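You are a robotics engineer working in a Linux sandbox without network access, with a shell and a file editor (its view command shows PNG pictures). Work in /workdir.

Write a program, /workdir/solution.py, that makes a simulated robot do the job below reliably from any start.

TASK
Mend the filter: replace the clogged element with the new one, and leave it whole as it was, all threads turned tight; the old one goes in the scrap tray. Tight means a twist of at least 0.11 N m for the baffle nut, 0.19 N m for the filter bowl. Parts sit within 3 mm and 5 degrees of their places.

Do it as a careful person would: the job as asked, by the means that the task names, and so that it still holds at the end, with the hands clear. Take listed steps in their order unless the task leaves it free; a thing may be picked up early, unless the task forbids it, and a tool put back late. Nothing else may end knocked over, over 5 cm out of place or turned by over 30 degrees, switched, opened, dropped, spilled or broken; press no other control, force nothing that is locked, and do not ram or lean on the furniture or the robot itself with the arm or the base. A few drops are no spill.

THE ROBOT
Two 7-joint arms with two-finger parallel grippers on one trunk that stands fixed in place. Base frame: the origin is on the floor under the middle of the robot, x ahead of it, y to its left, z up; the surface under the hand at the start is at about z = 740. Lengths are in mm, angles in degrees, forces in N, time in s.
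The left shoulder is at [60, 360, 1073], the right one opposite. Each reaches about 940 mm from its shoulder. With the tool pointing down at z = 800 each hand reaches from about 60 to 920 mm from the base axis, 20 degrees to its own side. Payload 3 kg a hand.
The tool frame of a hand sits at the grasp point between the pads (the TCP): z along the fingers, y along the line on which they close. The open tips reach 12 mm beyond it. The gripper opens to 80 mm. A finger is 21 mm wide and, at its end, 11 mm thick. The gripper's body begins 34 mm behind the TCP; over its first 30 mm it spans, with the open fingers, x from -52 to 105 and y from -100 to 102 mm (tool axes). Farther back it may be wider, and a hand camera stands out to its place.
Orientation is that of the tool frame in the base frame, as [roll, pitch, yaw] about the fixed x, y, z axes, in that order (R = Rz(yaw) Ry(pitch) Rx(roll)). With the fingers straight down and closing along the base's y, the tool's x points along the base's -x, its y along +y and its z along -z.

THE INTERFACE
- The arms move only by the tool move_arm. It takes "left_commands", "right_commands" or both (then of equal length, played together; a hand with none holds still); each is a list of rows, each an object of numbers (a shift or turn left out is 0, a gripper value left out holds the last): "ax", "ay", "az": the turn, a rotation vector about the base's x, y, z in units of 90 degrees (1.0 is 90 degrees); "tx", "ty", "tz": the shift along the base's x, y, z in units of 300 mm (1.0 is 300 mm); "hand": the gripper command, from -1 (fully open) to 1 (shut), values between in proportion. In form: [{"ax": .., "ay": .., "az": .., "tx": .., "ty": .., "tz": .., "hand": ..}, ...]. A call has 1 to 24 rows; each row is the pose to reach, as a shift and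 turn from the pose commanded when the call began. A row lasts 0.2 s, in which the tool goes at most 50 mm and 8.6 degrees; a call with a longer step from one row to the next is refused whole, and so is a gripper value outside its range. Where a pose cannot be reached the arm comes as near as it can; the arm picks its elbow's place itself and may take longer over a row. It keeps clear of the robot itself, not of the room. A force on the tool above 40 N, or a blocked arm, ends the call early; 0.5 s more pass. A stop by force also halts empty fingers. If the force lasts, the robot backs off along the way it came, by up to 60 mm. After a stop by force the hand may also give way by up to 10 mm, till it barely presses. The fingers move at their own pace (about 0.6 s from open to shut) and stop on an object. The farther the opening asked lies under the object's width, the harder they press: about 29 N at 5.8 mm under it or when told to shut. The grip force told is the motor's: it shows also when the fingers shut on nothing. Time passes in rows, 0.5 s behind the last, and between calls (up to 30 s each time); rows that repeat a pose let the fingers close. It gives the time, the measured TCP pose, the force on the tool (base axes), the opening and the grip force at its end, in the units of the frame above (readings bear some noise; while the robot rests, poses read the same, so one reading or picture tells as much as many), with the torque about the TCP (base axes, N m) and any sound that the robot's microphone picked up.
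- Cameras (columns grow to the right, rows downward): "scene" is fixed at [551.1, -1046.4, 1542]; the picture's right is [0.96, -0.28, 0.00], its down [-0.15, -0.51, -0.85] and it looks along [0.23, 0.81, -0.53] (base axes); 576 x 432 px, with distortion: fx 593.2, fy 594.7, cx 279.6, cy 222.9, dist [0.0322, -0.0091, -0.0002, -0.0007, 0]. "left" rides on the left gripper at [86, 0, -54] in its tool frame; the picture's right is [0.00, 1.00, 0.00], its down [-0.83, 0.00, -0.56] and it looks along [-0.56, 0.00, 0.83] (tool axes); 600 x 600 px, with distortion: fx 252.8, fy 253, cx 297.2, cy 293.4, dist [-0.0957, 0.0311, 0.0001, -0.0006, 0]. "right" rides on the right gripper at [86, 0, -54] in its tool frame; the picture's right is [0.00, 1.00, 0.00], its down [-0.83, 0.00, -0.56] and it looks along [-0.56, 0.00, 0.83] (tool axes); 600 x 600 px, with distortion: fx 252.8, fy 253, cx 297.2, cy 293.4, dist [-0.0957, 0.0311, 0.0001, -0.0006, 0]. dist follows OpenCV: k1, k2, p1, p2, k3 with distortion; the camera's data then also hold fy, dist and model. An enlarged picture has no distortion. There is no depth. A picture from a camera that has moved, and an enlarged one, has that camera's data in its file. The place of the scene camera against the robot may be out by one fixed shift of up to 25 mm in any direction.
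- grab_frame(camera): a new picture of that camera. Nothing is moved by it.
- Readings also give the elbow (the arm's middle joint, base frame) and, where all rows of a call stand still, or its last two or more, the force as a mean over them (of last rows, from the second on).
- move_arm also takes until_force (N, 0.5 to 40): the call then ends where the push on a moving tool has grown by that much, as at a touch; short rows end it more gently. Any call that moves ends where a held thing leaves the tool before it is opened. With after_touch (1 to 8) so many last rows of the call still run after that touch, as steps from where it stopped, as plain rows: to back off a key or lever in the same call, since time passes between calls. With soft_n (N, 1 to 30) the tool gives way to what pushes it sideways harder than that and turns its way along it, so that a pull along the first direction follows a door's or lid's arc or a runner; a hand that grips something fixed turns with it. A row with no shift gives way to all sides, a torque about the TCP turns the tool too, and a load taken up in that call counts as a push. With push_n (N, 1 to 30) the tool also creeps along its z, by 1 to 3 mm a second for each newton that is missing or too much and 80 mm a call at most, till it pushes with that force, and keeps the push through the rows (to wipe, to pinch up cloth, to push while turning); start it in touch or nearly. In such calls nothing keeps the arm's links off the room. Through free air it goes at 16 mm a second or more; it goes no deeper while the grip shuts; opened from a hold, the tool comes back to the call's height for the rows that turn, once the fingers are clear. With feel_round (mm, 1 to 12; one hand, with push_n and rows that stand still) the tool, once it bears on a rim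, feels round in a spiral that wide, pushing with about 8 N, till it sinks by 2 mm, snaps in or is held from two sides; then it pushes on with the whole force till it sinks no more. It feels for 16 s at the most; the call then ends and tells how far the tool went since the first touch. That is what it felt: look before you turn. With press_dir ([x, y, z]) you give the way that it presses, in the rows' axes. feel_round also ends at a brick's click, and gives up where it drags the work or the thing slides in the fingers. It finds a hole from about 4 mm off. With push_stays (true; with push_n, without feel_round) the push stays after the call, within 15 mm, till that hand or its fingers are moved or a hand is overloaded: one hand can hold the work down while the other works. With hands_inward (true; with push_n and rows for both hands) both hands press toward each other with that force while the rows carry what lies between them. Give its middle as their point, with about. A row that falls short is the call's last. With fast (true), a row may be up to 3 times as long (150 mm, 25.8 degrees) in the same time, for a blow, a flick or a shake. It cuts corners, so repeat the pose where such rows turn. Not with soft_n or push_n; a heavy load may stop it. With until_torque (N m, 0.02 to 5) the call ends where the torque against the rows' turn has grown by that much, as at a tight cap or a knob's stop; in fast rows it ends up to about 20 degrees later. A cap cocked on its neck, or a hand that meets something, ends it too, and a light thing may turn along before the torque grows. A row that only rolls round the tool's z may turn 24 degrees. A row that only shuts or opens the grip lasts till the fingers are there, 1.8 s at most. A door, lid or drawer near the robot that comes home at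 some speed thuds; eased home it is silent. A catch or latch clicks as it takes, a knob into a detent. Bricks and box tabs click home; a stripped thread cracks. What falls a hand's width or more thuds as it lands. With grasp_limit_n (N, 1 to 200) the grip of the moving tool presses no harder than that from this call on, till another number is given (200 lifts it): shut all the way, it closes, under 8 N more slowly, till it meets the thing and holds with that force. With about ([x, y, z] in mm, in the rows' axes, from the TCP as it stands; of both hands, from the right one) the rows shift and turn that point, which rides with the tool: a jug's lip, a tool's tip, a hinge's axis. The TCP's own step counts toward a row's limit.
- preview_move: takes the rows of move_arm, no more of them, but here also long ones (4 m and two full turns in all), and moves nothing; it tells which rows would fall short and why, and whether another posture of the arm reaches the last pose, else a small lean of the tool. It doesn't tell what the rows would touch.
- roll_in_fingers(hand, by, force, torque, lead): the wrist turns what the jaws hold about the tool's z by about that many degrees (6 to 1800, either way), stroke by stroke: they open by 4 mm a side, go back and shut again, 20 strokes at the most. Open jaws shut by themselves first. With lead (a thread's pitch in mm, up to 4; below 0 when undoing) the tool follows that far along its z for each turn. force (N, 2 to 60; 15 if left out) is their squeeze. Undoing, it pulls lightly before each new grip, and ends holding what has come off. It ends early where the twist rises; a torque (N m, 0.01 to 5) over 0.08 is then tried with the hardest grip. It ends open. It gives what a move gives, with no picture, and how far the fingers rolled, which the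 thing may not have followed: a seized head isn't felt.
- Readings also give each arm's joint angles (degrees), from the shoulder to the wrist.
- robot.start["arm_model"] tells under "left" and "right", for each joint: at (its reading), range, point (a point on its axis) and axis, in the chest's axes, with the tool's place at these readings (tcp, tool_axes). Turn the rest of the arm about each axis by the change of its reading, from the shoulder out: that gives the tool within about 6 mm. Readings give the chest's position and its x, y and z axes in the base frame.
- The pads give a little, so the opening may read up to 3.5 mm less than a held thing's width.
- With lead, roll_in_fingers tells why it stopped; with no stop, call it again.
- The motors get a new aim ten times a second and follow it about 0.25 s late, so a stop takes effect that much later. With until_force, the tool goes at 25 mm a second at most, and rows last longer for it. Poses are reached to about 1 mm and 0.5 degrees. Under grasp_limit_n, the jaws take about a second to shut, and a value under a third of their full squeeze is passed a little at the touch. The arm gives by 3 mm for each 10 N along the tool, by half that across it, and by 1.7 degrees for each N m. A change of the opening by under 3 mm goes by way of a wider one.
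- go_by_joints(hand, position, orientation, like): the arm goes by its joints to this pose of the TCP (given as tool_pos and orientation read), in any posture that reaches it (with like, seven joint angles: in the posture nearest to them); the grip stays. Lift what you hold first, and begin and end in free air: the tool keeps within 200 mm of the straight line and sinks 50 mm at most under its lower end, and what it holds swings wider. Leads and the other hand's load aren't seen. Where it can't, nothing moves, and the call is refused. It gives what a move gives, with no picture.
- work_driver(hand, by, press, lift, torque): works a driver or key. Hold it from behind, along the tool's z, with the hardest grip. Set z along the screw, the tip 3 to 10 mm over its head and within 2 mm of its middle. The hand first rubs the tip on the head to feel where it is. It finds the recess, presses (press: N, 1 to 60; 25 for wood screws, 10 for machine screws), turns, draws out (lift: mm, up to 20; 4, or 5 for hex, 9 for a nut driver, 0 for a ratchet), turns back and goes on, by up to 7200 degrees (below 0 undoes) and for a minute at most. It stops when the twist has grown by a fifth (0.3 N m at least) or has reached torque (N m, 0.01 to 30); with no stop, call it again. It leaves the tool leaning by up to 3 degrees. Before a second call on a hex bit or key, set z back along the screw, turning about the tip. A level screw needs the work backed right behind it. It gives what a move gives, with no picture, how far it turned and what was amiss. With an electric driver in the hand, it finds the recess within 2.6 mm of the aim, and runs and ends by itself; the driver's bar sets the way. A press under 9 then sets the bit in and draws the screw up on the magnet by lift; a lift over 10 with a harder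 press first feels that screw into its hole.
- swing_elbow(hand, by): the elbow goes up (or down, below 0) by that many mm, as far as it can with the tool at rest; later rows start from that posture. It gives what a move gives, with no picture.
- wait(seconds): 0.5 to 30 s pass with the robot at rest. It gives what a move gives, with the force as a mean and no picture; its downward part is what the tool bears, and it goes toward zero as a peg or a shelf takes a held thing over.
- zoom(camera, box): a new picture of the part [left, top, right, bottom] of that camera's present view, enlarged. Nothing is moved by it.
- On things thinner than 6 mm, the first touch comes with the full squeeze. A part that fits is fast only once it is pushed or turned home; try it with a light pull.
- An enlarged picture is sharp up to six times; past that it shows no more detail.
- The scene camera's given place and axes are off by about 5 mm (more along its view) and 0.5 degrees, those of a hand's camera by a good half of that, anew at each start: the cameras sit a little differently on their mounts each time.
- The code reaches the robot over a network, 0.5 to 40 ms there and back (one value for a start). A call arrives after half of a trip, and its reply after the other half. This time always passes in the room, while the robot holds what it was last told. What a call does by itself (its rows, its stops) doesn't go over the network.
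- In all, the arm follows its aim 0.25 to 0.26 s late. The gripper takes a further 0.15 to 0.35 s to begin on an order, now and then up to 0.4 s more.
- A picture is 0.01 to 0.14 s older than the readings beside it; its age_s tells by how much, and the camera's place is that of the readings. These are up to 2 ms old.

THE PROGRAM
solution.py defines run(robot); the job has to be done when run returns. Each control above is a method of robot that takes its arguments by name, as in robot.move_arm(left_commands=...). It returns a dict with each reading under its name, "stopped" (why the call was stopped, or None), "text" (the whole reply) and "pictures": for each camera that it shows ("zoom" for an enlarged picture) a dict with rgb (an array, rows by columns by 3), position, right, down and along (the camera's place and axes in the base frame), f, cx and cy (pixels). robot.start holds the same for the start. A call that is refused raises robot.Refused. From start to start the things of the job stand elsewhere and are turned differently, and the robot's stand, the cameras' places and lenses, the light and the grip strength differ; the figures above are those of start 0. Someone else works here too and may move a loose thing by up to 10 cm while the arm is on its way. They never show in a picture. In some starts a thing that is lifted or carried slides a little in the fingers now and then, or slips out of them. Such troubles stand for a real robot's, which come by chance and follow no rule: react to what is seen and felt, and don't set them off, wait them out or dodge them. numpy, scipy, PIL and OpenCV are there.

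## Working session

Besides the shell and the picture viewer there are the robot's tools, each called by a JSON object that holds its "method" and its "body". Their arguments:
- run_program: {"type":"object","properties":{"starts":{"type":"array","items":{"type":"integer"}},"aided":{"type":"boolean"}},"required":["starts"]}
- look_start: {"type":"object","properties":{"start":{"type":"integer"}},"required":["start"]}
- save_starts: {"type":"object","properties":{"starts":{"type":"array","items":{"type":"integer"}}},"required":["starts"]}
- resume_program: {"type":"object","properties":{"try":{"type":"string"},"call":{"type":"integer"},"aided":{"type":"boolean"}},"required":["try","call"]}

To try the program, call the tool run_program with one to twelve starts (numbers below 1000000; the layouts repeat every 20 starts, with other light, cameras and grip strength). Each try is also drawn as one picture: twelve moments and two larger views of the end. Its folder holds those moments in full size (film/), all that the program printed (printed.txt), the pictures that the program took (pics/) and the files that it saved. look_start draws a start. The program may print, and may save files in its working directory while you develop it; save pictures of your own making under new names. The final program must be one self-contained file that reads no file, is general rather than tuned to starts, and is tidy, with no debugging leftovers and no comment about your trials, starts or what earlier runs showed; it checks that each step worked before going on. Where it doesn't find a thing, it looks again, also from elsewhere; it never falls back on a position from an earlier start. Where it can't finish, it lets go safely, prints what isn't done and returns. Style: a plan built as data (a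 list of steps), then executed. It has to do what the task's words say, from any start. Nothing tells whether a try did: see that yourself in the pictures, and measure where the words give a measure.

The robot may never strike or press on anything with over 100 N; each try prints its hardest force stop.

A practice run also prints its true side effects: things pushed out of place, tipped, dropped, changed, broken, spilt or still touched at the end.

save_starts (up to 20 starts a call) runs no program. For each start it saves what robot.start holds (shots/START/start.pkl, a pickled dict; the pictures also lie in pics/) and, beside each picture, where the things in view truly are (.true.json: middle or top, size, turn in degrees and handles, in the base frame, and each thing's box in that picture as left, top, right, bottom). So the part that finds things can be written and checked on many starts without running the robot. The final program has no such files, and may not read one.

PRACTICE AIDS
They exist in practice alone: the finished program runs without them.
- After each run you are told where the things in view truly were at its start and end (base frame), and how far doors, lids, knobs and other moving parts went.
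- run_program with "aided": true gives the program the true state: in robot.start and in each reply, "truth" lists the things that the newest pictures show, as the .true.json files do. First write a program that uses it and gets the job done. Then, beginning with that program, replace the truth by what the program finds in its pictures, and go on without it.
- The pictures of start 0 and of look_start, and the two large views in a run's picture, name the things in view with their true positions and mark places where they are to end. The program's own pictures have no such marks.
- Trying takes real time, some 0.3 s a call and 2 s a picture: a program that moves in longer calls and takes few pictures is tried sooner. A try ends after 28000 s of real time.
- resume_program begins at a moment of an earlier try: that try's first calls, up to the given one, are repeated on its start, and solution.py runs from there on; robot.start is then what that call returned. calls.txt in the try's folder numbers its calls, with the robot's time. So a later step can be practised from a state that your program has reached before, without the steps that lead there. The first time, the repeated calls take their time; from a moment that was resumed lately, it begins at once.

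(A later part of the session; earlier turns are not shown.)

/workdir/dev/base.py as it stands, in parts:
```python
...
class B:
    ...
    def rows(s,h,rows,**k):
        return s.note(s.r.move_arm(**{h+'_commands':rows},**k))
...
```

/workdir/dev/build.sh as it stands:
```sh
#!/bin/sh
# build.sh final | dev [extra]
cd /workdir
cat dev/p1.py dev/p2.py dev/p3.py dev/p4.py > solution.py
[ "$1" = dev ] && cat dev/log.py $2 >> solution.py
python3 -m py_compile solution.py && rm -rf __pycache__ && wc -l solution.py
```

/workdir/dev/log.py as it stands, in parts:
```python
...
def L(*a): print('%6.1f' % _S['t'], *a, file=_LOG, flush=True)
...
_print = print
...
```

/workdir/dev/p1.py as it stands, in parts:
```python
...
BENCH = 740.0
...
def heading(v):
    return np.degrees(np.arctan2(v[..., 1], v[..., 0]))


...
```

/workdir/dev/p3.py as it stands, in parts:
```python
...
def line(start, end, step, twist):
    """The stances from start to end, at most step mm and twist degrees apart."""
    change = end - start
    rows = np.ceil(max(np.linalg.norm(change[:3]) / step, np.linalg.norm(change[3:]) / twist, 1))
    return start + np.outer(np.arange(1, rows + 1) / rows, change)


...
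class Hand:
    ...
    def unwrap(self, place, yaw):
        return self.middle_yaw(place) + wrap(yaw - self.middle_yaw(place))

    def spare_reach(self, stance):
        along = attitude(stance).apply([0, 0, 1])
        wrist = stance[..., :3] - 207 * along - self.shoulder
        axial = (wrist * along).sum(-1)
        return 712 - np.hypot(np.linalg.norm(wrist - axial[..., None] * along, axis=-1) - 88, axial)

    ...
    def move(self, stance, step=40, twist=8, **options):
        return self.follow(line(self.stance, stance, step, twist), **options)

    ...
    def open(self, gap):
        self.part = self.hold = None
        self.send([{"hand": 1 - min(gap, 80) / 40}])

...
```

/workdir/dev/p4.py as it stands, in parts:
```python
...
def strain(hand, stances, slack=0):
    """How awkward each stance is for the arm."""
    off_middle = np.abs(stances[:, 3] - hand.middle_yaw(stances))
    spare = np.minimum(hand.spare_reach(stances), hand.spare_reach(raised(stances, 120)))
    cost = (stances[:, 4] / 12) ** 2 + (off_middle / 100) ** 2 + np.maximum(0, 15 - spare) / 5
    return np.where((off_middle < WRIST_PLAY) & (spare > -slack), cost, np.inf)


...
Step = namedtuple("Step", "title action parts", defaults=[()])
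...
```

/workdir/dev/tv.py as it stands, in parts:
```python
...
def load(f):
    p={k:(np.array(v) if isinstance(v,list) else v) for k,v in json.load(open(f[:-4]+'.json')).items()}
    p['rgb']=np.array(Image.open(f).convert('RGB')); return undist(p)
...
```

```bash
cd /workdir; grep -v "^ *[0-9.]*   \. " runs/011_start0/log.txt | cut -c1-200 | head -90; cat dev/plan.py dev/x1.py
```

```text
   0.0 STEP look over the bench
   2.9 examine new element pic 9 0.67 at [ 840.  -295.5  756. ] tip 0 err [ 4.  -4.5  0. ] truetilt 0 cpu 0.8
   2.9 examine new element pic 10 0.31 at [914.9  -4.  751.5] tip 90 err [ 78.9 287.   -4.5] truetilt 0 cpu 0.7
   2.9 examine new element pic 11 0.23 at [1130.5  486.6  751.5] tip 90 err [294.5 777.6  -4.5] truetilt 0 cpu 0.7
   2.9 STEP measure where the filter stands
  20.7 measure_stand right [ 2.8 -2.4 -2.   0.   0.2  0.1] [ 765.1 -100.9] cpu 1.6
  20.7 STEP unscrew the filter bowl
  32.9 height_on_filter filter bowl pic 26 0.48 rise 0.95 (array([ 765., -100.,  852.]), 0) cpu 0.4
  71.7 unscrew [ 765.1 -100.3] cpu 0.5
  71.7 STEP set the filter bowl aside
  79.5 check_goal bench [ 715. -270.] cpu 0.0
  79.5 check_hold filter bowl pic 47 0.53 seen foot [ 0.4 -0.  69.5] slant -3.8 at [ 717.3 -268.2  926.6] tip 4 err [ 2.3  2.8 -0.4] truetilt 0 || used at [ 715.5 -270.4  927.2] tip 0 err [0.5 0.6 0.2
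  90.3 examine filter bowl pic 54 0.56 at [ 715.5 -270.6  790. ] tip 0 err [0.5 0.4 0. ] truetilt 0 cpu 1.8
  90.3 STEP unscrew the baffle nut
 101.6 height_on_filter baffle nut pic 62 0.76 rise 1.40 (array([ 765., -100.,  856.]), 0) cpu 0.3
 186.0 unscrew [ 765. -100.] cpu 1.1
 186.0 STEP set the baffle nut aside
 192.0 check_goal bench [670.  45.] cpu 0.0
 192.0 check_hold baffle nut pic 105 0.61 seen foot [-2.4 -0.  19.6] slant 3.0 at [670.8  47.8 877.7] tip 3 err [-0.2  1.8 -0.3] truetilt 0 || used at [670.8  47.8 877.7] tip 3 err [-0.2  1.8 -0.3] tr
 201.7 examine baffle nut pic 112 0.61 at [669.6  44.3 748. ] tip 0 err [-0.4 -0.7  0. ] truetilt 0 cpu 2.3
 201.7 STEP put the clogged element in the scrap tray
 212.3 choose_grip right [ 765.5 -102.5  840.    70.     0. ] slant -0 -> bench [ 760. -405.] cpu 7.8
 239.0 check_goal bench [ 760. -405.] cpu 0.0
 239.0 check_hold clogged element pic 130 0.72 seen foot [-1.1 -0.  24.1] slant 1.0 at [ 759.6 -404.6  889.6] tip 1 err [ 0.6  0.4 -0.4] truetilt 0 || used at [ 759.1 -405.3  889.7] tip 0 err [ 0.1 -0
 248.6 examine clogged element pic 137 0.71 at [ 759.5 -405.5  756. ] tip 0 err [-0.5 -0.5  0. ] truetilt 0 cpu 0.9
 248.6 choose_grip right [ 759.5 -405.5  764.    50.     0. ] slant -0 -> bench [ 760. -405.] cpu 5.1
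 257.9 examine clogged element pic 141 0.71 at [ 759.7 -405.5  756. ] tip 0 err [-0.3 -0.5  0. ] truetilt 0 cpu 0.9
 260.5 examine clogged element pic 143 0.68 at [ 759.3 -405.6  756. ] tip 0 err [-0.7 -0.6  0. ] truetilt 0 cpu 0.9
 271.1 check_goal bench [ 760. -405.] cpu 0.0
 271.1 check_hold clogged element pic 152 0.72 seen foot [-2.1 -0.  24.4] slant 0.2 at [ 760.  -404.   873.8] tip 0 err [ 1.   1.  -0.2] truetilt 0 || used at [ 758.7 -405.5  874.2] tip 0 err [-0.3 -0
 280.8 examine clogged element pic 159 0.71 at [ 759.9 -404.5  756. ] tip 0 err [-0.1 -0.5  0. ] truetilt 0 cpu 0.9
 280.8 choose_grip right [ 759.9 -404.5  764.    50.     0. ] slant -0 -> bench [ 760. -405.] cpu 5.2
 290.2 examine clogged element pic 163 0.71 at [ 760.3 -404.8  756. ] tip 0 err [ 0.3 -0.8  0. ] truetilt 0 cpu 1.0
 292.7 examine clogged element pic 165 0.68 at [ 760.4 -404.7  756. ] tip 0 err [ 0.4 -0.7  0. ] truetilt 0 cpu 1.0
 302.2 check_goal bench [ 760. -405.] cpu 0.0
 302.2 check_hold clogged element pic 173 0.73 seen foot [-1.4 -0.  23.6] slant 0.0 at [ 761.4 -404.1  873.5] tip 0 err [0.4 0.9 0.5] truetilt 0 || used at [ 760.5 -405.2  873.1] tip 0 err [-0.5 -0.2 
 312.2 examine clogged element pic 180 0.71 at [ 761.2 -405.1  756. ] tip 0 err [ 0.2 -1.1  0. ] truetilt 0 cpu 0.7
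 312.2 choose_grip right [ 761.2 -405.1  764.    50.     0. ] slant -0 -> bench [ 760. -405.] cpu 4.8
 321.0 examine clogged element pic 184 0.71 at [ 760.9 -405.   756. ] tip 0 err [-0.1 -1.   0. ] truetilt 0 cpu 1.0
 323.5 examine clogged element pic 186 0.68 at [ 761.3 -405.   756. ] tip 0 err [ 0.3 -1.   0. ] truetilt 0 cpu 0.9
 332.4 check_goal bench [ 760. -405.] cpu 0.0
 332.4 check_hold clogged element pic 194 0.71 seen foot [-2.  -0.  24.4] slant -1.3 at [ 761.5 -403.8  873.9] tip 1 err [ 1.5  1.2 -1.1] truetilt 0 || used at [ 760.  -405.6  874.3] tip 0 err [ 0.  -
 342.1 examine clogged element pic 201 0.70 at [ 759.7 -405.8  756. ] tip 0 err [-0.3 -0.8  0. ] truetilt 0 cpu 0.6
 342.1 SAY put the clogged element in the scrap tray: the clogged element could not be brought to its place
 351.1 choose_grip right [ 759.7 -405.8  764.    50.     0. ] slant -0 -> bench [ 760. -405.] cpu 4.5
 362.2 examine clogged element pic 212 0.72 at [ 759.7 -405.6  756. ] tip 0 err [-0.3 -0.6  0. ] truetilt 0 cpu 0.7
 364.5 examine clogged element pic 214 0.00 at [ 760.7 -410.8  751.5] tip 90 err [93.7 19.2 -4.5] truetilt 0 cpu 1.0
 364.5 examine clogged element pic 216 0.73 at [ 667.5 -430.5  756. ] tip 0 err [ 0.5 -0.5  0. ] truetilt 0 cpu 0.7
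 364.5 choose_grip right [ 667.5 -430.5  764.    40.     0. ] slant -0 -> bench [ 760. -405.] cpu 3.9
 374.0 examine clogged element pic 220 0.72 at [ 667.4 -430.4  756. ] tip 0 err [ 0.4 -0.4  0. ] truetilt 0 cpu 1.1
 376.6 examine clogged element pic 222 0.70 at [ 667.2 -430.4  756. ] tip 0 err [ 0.2 -0.4  0. ] truetilt 0 cpu 1.0
 388.9 check_goal bench [ 760. -405.] cpu 0.0
 388.9 check_hold clogged element pic 232 0.72 seen foot [-1.2 -0.  24.6] slant -0.1 at [ 760.9 -403.9  873.4] tip 0 err [ 0.9  1.1 -0.6] truetilt 0 || used at [ 760.1 -404.8  874. ] tip 0 err [0.1 0.
 398.7 examine clogged element pic 239 0.70 at [ 759.5 -404.7  756. ] tip 0 err [-0.5 -0.7  0. ] truetilt 0 cpu 1.0
 398.7 choose_grip right [ 759.5 -404.7  764.    50.     0. ] slant -0 -> bench [ 760. -405.] cpu 4.7
 407.7 examine clogged element pic 243 0.71 at [ 759.5 -404.6  756. ] tip 0 err [-0.5 -0.6  0. ] truetilt 0 cpu 0.7
 410.0 examine clogged element pic 245 0.69 at [ 759.7 -404.4  756. ] tip 0 err [-0.3 -0.4  0. ] truetilt 0 cpu 0.7
 421.0 check_goal bench [ 760. -405.] cpu 0.0
 421.0 check_hold clogged element pic 255 0.69 seen foot [-0.8 -0.  24.1] slant -1.1 at [ 760.4 -403.9  873. ] tip 1 err [ 1.4  1.1 -1. ] truetilt 0 || used at [ 759.7 -404.7  873.1] tip 0 err [ 0.7  
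 430.7 examine clogged element pic 262 0.70 at [ 760.3 -405.5  756. ] tip 0 err [ 0.3 -0.5  0. ] truetilt 0 cpu 0.8
 430.7 choose_grip right [ 760.3 -405.5  764.    50.     0. ] slant -0 -> bench [ 760. -405.] cpu 3.6
 438.4 examine clogged element pic 266 0.71 at [ 760.6 -405.3  756. ] tip 0 err [ 0.6 -0.3  0. ] truetilt 0 cpu 0.9
 440.8 examine clogged element pic 268 0.68 at [ 760.2 -405.2  756. ] tip 0 err [ 0.2 -0.2  0. ] truetilt 0 cpu 1.0
 451.3 check_goal bench [ 760. -405.] cpu 0.0
 451.3 check_hold clogged element pic 277 0.71 seen foot [-0.2 -0.  23.2] slant 0.0 at [ 760.3 -404.7  874.2] tip 0 err [0.3 0.3 0.2] truetilt 0 || used at [ 760.2 -404.9  873.4] tip 0 err [ 0.2  0.1 
 460.9 examine clogged element pic 284 0.70 at [ 760.6 -406.3  756. ] tip 0 err [ 0.6 -0.3  0. ] truetilt 0 cpu 0.8
 460.9 choose_grip right [ 760.6 -406.3  764.    50.     0. ] slant -0 -> bench [ 760. -405.] cpu 3.4
 468.5 examine clogged element pic 288 0.71 at [ 760.6 -406.2  756. ] tip 0 err [ 0.6 -0.2  0. ] truetilt 0 cpu 0.8
 470.9 examine clogged element pic 290 0.69 at [ 760.8 -406.   756. ] tip 0 err [ 0.8 -0.   0. ] truetilt 0 cpu 0.7
 479.1 check_goal bench [ 760. -405.] cpu 0.0
 479.1 check_hold clogged element pic 297 0.71 seen foot [-1.5 -0.  23.5] slant 0.1 at [ 760.2 -403.9  874.3] tip 0 err [0.2 0.1 0.3] truetilt 0 || used at [ 759.3 -405.   873.8] tip 0 err [-0.7 -1.  
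 488.9 examine clogged element pic 304 0.70 at [ 760.  -405.5  756. ] tip 0 err [-0.  -0.5  0. ] truetilt 0 cpu 0.9
 488.9 SAY put the clogged element in the scrap tray: the clogged element could not be brought to its place
 498.1 choose_grip right [ 760.  -405.5  764.    50.     0. ] slant -0 -> bench [ 760. -405.] cpu 4.5
 509.7 examine clogged element pic 315 0.71 at [ 760.3 -405.5  756. ] tip 0 err [ 0.3 -0.5  0. ] truetilt 0 cpu 1.0
 512.3 examine clogged element pic 317 0.68 at [ 760.4 -405.5  756. ] tip 0 err [ 0.4 -0.5  0. ] truetilt 0 cpu 0.8
 520.1 check_goal bench [ 760. -405.] cpu 0.0
 520.1 check_hold clogged element pic 324 0.71 seen foot [-1.9 -0.  24.7] slant 0.6 at [ 761.2 -403.7  872.6] tip 0 err [ 1.2  1.3 -1.4] truetilt 0 || used at [ 760.1 -405.1  873.4] tip 0 err [ 0.1 -0
 529.9 examine clogged element pic 331 0.70 at [ 760.5 -405.2  756. ] tip 0 err [-0.5 -0.2  0. ] truetilt 0 cpu 0.7
 529.9 choose_grip right [ 760.5 -405.2  764.    50.     0. ] slant -0 -> bench [ 760. -405.] cpu 3.4
 537.4 examine clogged element pic 335 0.71 at [ 760.5 -405.3  756. ] tip 0 err [-0.5 -0.3  0. ] truetilt 0 cpu 0.7
 539.7 examine clogged element pic 337 0.68 at [ 760.6 -405.2  756. ] tip 0 err [-0.4 -0.2  0. ] truetilt 0 cpu 0.7
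 548.0 check_goal bench [ 760. -405.] cpu 0.0
 548.0 check_hold clogged element pic 344 0.72 seen foot [-1.5 -0.  23.3] slant -0.2 at [ 760.2 -405.1  875.1] tip 0 err [ 0.2 -0.1  0.1] truetilt 0 || used at [ 759.1 -406.3  874.4] tip 0 err [-0.9 -
 557.9 examine clogged element pic 351 0.71 at [ 760.1 -405.4  756. ] tip 0 err [ 0.1 -0.4  0. ] truetilt 0 cpu 0.8
 557.9 choose_grip right [ 760.1 -405.4  764.    50.     0. ] slant -0 -> bench [ 760. -405.] cpu 3.5
 565.6 examine clogged element pic 355 0.71 at [ 760.4 -405.4  756. ] tip 0 err [ 0.4 -0.4  0. ] truetilt 0 cpu 0.8
 567.9 examine clogged element pic 357 0.69 at [ 760.2 -405.2  756. ] tip 0 err [ 0.2 -0.2  0. ] truetilt 0 cpu 1.0
 577.5 check_goal bench [ 760. -405.] cpu 0.0
 577.5 check_hold clogged element pic 365 0.71 seen foot [-1.2 -0.  23.3] slant -0.1 at [ 761.  -404.6  874.5] tip 0 err [-0.   0.4  0.5] truetilt 0 || used at [ 760.2 -405.5  873.8] tip 0 err [-0.8 -
import pickle,json,time,glob
exec(''.join(open(f'dev/p{i}.py').read() for i in (1,2,3,4)))
np.set_printoptions(suppress=True,precision=0,linewidth=200)
class Rb: pass
def world(i):
    r=Rb(); r.start=pickle.load(open(f'shots/{i}/start.pkl','rb')); j=Job(r); T={}
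    for f in glob.glob(f'shots/{i}/**/*.true.json',recursive=True):
        d=json.load(open(f)); d=d['things'] if isinstance(d,dict) else d
        for t in d: T[t['name']]=t
    c=np.array(T['filter bowl']['centre'][:2]); s=j.scene
    s.stand=(c,0); s.tray=(c+[40,220],0); s.corners=(np.array([564,c[1]-640]),np.array([1140,c[1]+640]))
    ch=bench_chart(); D=[]
    for h in j.hands:
        p=r.start['pictures'][h.name]; K=np.array([[p['f'],0,p['cx']],[0,p['f'],p['cy']],[0,0,1]]); p=dict(p,rgb=cv2.undistort(p['rgb'],K,np.array(p['dist'])))
        t,se=ch.draw(View(p),h.blinkers()); D.append((t-np.median(t[se],0),se))
    s.furniture=find_board(ch,D)
    for p in (BOWL,NUT,OLD): s.poses[p]=Pose(np.r_[c,BENCH+p.seat],UP)
    s.poses[NEW]=Pose(np.r_[T['new element']['centre'][:2],BENCH],UP)
    j.worker=min(j.hands[::-1],key=lambda h:round(np.linalg.norm(h.shoulder[:2]-c)/30))
    return j,c
def show(j,p,g):
    gs=[g]+[j.bench_goal(p,h,'stopover') for h in (j.hands,j.hands[:1],j.hands[1:])]
    (h,st,hold),g=j.choose_grip(p,j.scene.poses[p],gs); ld=landing(h,p,hold,g,j.scene.obstacles(p,g.xy))
    return '%s %s->%s %s'%(h.name[0],st[3:],g.kind,ld[1][3:])
if __name__=='__main__':
  for i in range(20):
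    j,c=world(i); s=j.scene; t=time.time(); o=[]
    for p in (BOWL,NUT):
        xy=s.free_spot(p,[j.worker]); s.poses[p]=Pose(np.r_[xy,BENCH],UP); o.append(xy)
    a=show(j,OLD,j.tray_goal()); s.poses.pop(OLD)
    print(i,c[1],j.worker.name[0],*o,'old',a,'new',s.poses[NEW].foot[:2],show(j,NEW,j.filter_goal(NEW)),[b.centre-b.axes@[30,0,148.5] for b in s.furniture],round(time.time()-t,1))
def _exp(j):
    part = BOWL if int(j.robot.start['left_tool_pos'][0]) % 2 else NEW
    _print(part.name)
    if part is BOWL: j.unscrew(part)
    t0 = _S['t']
    while _S['t'] < t0 + 230:
        try:
            h = j.worker if j.worker.part else j.take(part, lambda: [j.bench_goal(part, [j.worker])])[0]
            xy = j.scene.free_spot(part, [h])
            while _S['t'] < t0 + 230:
                for d in ((0, 0, 30, 0, 0), (-20, -h.side * -60, 130, 20, 0)):
                    st = np.array([*xy, BENCH + 110 + part.grip, h.middle_yaw(xy), 0]) + d
                    j.travel(h, st); h.move(st)
                h.view(h.point, 40); p, R = h.measured(); c, tilt = _true(part)
                L('HOLD', part.name, R.inv().apply(c - p), tilt, h.reading('finger_gap'))
        except Trouble as e:
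            print(e); L('at', h.point); j.loosen_empty_hands(); h.view(); L('LANDED', _true(part))
PLAN = PLAN[:2] + [Step('x', _exp)]
```

```bash
cd /workdir; cat > dev/x0.py <<'EOF'
def _exp(j):
    r = j.robot; h = j.hands[1]
    h.move(np.array([660., -200, BENCH + 280, 0, 0]))
    for sh in (0.2, 0.5, 1, 2, 4):
        try:
            r.move_arm(right_commands=[dict(az=20/90, tz=sh/300)]); r.move_arm(right_commands=[dict(az=-20/90, tz=-sh/300)]); _print(sh, 'ok')
        except r.Refused as e: _print(sh, 'refused')
    first = True
    for xy in ((700, -250), (850, -200)):
        for out in (0, 90, 180, 270):
            o = []
            for lean in (-60, -45, -30, 30, 45, 60):
                place = np.array([*xy, BENCH + 20.])
                st = np.r_[place, h.unwrap(place, heading(place - h.shoulder) + out), lean]
                p = r.preview_move(right_commands=h.rows(line(h.stance, st, 100, 30)))
                if first: _print(list(p.keys()), p['text'][:300]); first = False
                L(xy, out, lean, 'model', strain(h, st[None]), h.spare_reach(st), p['text'])
PLAN = [Step('x', _exp)]
EOF
dev/build.sh dev dev/x0.py
```

```text
1456 solution.py
```

{"method": "run_program", "body": {"starts": [0]}}

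```text
start 0: the program ran to its end; ended at 8 s after 57 calls; force stops 0; side effects: none; picture: runs/014_start0/film.png
truly, at the start (base frame, mm): new element middle [836.0, -291.0, 756.0], turned 19.0 degrees; baffle nut middle [765.0, -100.0, 856.0], turned -90.0 degrees; filter bowl middle [765.0, -100.0, 852.0], turned -90.0 degrees; clogged element middle [765.0, -100.0, 832.0], turned -90.0 degrees; scrap tray top [805.0, 120.0, 744.0], turned -90.0 degrees
truly, at the end (base frame, mm): new element middle [836.0, -291.0, 756.0], turned 19.0 degrees; baffle nut middle [765.0, -100.0, 856.0], turned -90.0 degrees; filter bowl middle [765.0, -100.0, 852.0], turned -90.0 degrees; clogged element middle [765.0, -100.0, 832.0], turned -90.0 degrees; scrap tray top [805.0, 120.0, 744.0], turned -90.0 degrees; leaflet middle [1034.0, -155.0, 873.0], turned -83.0 degrees; scrap tray middle [805.0, 120.0, 757.0], turned -90.0 degrees
0.2 ok
0.5 ok
1 ok
2 refused
4 refused
['stopped', 'text', 'right hand would fall short', 'pictures'] right hand would fall short: row 3 (row 3: joint 5 at its end (1 is at the shoulder); short by 17.0 mm and 4.0 degrees; no clear posture reaches the last pose from here; it does with the tool turned by [-7.0, -1.0, -13.0] degrees about the base axes)
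The filter is mended.
```

```bash
cd /workdir; cut -c8-300 runs/014_start0/log.txt | grep model; python3 - <<'EOF'
import pickle,numpy as np
s=pickle.load(open('shots/0/start.pkl','rb'))
import pprint; pprint.pprint(s['arm_model']['right'],width=200)
EOF
```

```text
(700, -250) 0 -60 model [25.2] 198.98999808262795 right hand would fall short: row 3 (row 3: joint 5 at its end (1 is at the shoulder); short by 17.0 mm and 4.0 degrees; no clear posture reaches the last pose from here; it does with the tool turned by [-7.0, -1.0, -13.0] degrees about the bas
(700, -250) 0 -45 model [14.3] 215.3843540179633 every row is in reach
(700, -250) 0 -30 model [6.5] 209.8788336701623 every row is in reach
(700, -250) 0 30 model [6.5] 29.48672240172857 every row is in reach
(700, -250) 0 45 model [inf] -28.839194120729644 right hand would fall short: row 3 (row 3: the arm is stretched; short by 23.0 mm and 4.0 degrees; no clear posture reaches the last pose from here; it does with the tool turned by [18.0, -18.0, -15.0] degrees about the base axes)
(700, -250) 0 60 model [inf] -83.81171301077518 right hand would fall short: row 3 (row 3: the arm is stretched; short by 73.0 mm and 17.0 degrees; no clear posture reaches the last pose from here)
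(700, -250) 90 -60 model [25.2] 94.30592330063223 every row is in reach
(700, -250) 90 -45 model [14.3] 113.83272838197286 every row is in reach
(700, -250) 90 -30 model [6.5] 128.5701020735487 every row is in reach
(700, -250) 90 30 model [6.5] 128.5701020735487 every row is in reach
(700, -250) 90 45 model [14.3] 113.83272838197297 every row is in reach
(700, -250) 90 60 model [25.2] 94.30592330063223 every row is in reach
(700, -250) 180 -60 model [inf] -83.81171301077518 right hand would fall short: row 6, 7 (row 6: the arm is stretched; short by 9.0 mm and 6.0 degrees; no clear posture reaches the last pose from here)
(700, -250) 180 -45 model [inf] -28.839194120729644 right hand would fall short: row 7 (row 7: the arm is stretched; short by 19.0 mm and 15.0 degrees; no clear posture reaches the last pose from here; it does with the tool turned by [18.0, -18.0, -15.0] degrees about the base axes)
(700, -250) 180 -30 model [8.1] 29.486722401728684 every row is in reach
(700, -250) 180 30 model [8.1] 209.87883367016224 every row is in reach
(700, -250) 180 45 model [15.9] 215.3843540179634 every row is in reach
(700, -250) 180 60 model [26.8] 198.98999808262806 right hand would fall short: row 7 (row 7: joint 5 at its end (1 is at the shoulder); short by 11.0 mm and 8.0 degrees; no clear posture reaches the last pose from here; it does with the tool turned by [7.0, 1.0, 13.0] degrees about the base 
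(700, -250) 270 -60 model [26.8] 94.30592330063223 every row is in reach
(700, -250) 270 -45 model [15.9] 113.83272838197297 every row is in reach
(700, -250) 270 -30 model [8.1] 128.57010207354858 every row is in reach
(700, -250) 270 30 model [8.1] 128.5701020735487 every row is in reach
(700, -250) 270 45 model [15.9] 113.83272838197297 every row is in reach
(700, -250) 270 60 model [26.8] 94.30592330063223 every row is in reach
(850, -200) 0 -60 model [25.2] 63.00309288919789 every row is in reach
(850, -200) 0 -45 model [14.3] 72.28026019289257 every row is in reach
(850, -200) 0 -30 model [6.5] 61.00820259683326 every row is in reach
(850, -200) 0 30 model [inf] -126.06001010790749 right hand would fall short: row 3, 4 (row 3: the arm is stretched; short by 38.0 mm and 4.0 degrees; no clear posture reaches the last pose from here)
(850, -200) 0 45 model [inf] -184.20118177199197 right hand would fall short: row 3, 4 (row 3: the arm is stretched; short by 73.0 mm and 11.0 degrees; no clear posture reaches the last pose from here)
(850, -200) 0 60 model [inf] -238.61407356892232 right hand would fall short: row 2, 3, 4 (row 2: the arm is stretched; short by 17.0 mm and 3.0 degrees; no clear posture reaches the last pose from here)
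(850, -200) 90 -60 model [inf] -52.00023760485715 right hand would fall short: row 4 (row 4: the arm is stretched; short by 25.0 mm and 10.0 degrees; no clear posture reaches the last pose from here)
(850, -200) 90 -45 model [inf] -35.93625235578759 right hand would fall short: row 4 (row 4: the arm is stretched; short by 19.0 mm and 7.0 degrees; no clear posture reaches the last pose from here; it does with the tool turned by [4.0, -21.0, -21.0] degrees about the base axes)
(850, -200) 90 -30 model [inf] -23.80738470052711 right hand would fall short: row 4 (row 4: the arm is stretched; short by 14.0 mm and 5.0 degrees; no clear posture reaches the last pose from here; it does with the tool turned by [5.0, -25.0, -15.0] degrees about the base axes)
(850, -200) 90 30 model [inf] -23.80738470052711 right hand would fall short: row 4 (row 4: the arm is stretched; short by 52.0 mm and 16.0 degrees; no clear posture reaches the last pose from here; it does with the tool turned by [5.0, -25.0, 15.0] degrees about the base axes)
(850, -200) 90 45 model [inf] -35.936252355787474 right hand would fall short: row 3, 4 (row 3: the arm is stretched; short by 32.0 mm and 10.0 degrees; no clear posture reaches the last pose from here; it does with the tool turned by [4.0, -21.0, 21.0] degrees about the base axes)
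(850, -200) 90 60 model [inf] -52.000237604857034 right hand would fall short: row 3, 4 (row 3: the arm is stretched; short by 79.0 mm and 28.0 degrees; no clear posture reaches the last pose from here)
(850, -200) 180 -60 model [inf] -238.61407356892255 right hand would fall short: row 5, 6, 7 (row 5: the arm is stretched; short by 20.0 mm and 12.0 degrees; no clear posture reaches the last pose from here)
(850, -200) 180 -45 model [inf] -184.2011817719922 right hand would fall short: row 5, 6, 7 (row 5: the arm is stretched; short by 11.0 mm and 6.0 degrees; no clear posture reaches the last pose from here)
(850, -200) 180 -30 model [inf] -126.06001010790726 right hand would fall short: row 6, 7 (row 6: the arm is stretched; short by 42.0 mm and 25.0 degrees; no clear posture reaches the last pose from here)
(850, -200) 180 30 model [8.1] 61.00820259683326 every row is in reach
(850, -200) 180 45 model [15.9] 72.2802601928928 every row is in reach
(850, -200) 180 60 model [26.8] 63.003092889198115 every row is in reach
(850, -200) 270 -60 model [inf] -52.000237604857034 right hand would fall short: row 4 (row 4: the arm is stretched; short by 29.0 mm and 9.0 degrees; no clear posture reaches the last pose from here)
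(850, -200) 270 -45 model [inf] -35.936252355787474 right hand would fall short: row 4 (row 4: the arm is stretched; short by 21.0 mm and 6.0 degrees; no clear posture reaches the last pose from here; it does with the tool turned by [4.0, -21.0, 21.0] degrees about the base axes)
(850, -200) 270 -30 model [inf] -23.807384700526995 right hand would fall short: row 4 (row 4: the arm is stretched; short by 15.0 mm and 4.0 degrees; no clear posture reaches the last pose from here; it does with the tool turned by [24.0, -14.0, 11.0] degrees about the base axes)
(850, -200) 270 30 model [inf] -23.80738470052711 right hand would fall short: row 4 (row 4: the arm is stretched; short by 37.0 mm and 9.0 degrees; no clear posture reaches the last pose from here; it does with the tool turned by [5.0, -25.0, -15.0] degrees about the base axes)
(850, -200) 270 45 model [inf] -35.93625235578759 right hand would fall short: row 4 (row 4: the arm is stretched; short by 81.0 mm and 23.0 degrees; no clear posture reaches the last pose from here; it does with the tool turned by [4.0, -21.0, -21.0] degrees about the base axes)
(850, -200) 270 60 model [inf] -52.000237604857034 right hand would fall short: row 3, 4 (row 3: the arm is stretched; short by 41.0 mm and 12.0 degrees; no clear posture reaches the last pose from here)
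{'at': [4.5, -13.01, 4.39, 125.28, 1.07, 67.69, 8.37],
 'axis': [[0.0, 0.0, 1.0], [-0.0784, 0.9969, 0.0], [-0.2244, -0.0176, 0.9743], [-0.1525, 0.9882, -0.0172], [0.9153, 0.1346, -0.3796], [-0.1455, 0.9894, 0.0], [0.0, 0.0, -1.0]],
 'point': [[60.0, -360.0, 0.0], [60.0, -360.0, 0.0], [-10.9, -365.6, 307.9], [68.5, -353.0, 326.4], [450.7, -295.2, 256.9], [450.7, -295.2, 256.9], [537.8, -282.4, 149.9]],
 'range': [[-164.0, 164.0], [-99.0, 99.0], [-164.0, 164.0], [6.0, 174.0], [-164.0, 164.0], [-33.0, 179.0], [-209.0, 119.0]],
 'slides': [False, False, False, False, False, False, False],
 'tcp': [537.8, -282.4, 49.9],
 'tool_axes': [[-1.0, 0.0, 0.0], [0.0, 1.0, 0.0], [0.0, 0.0, -1.0]]}
```

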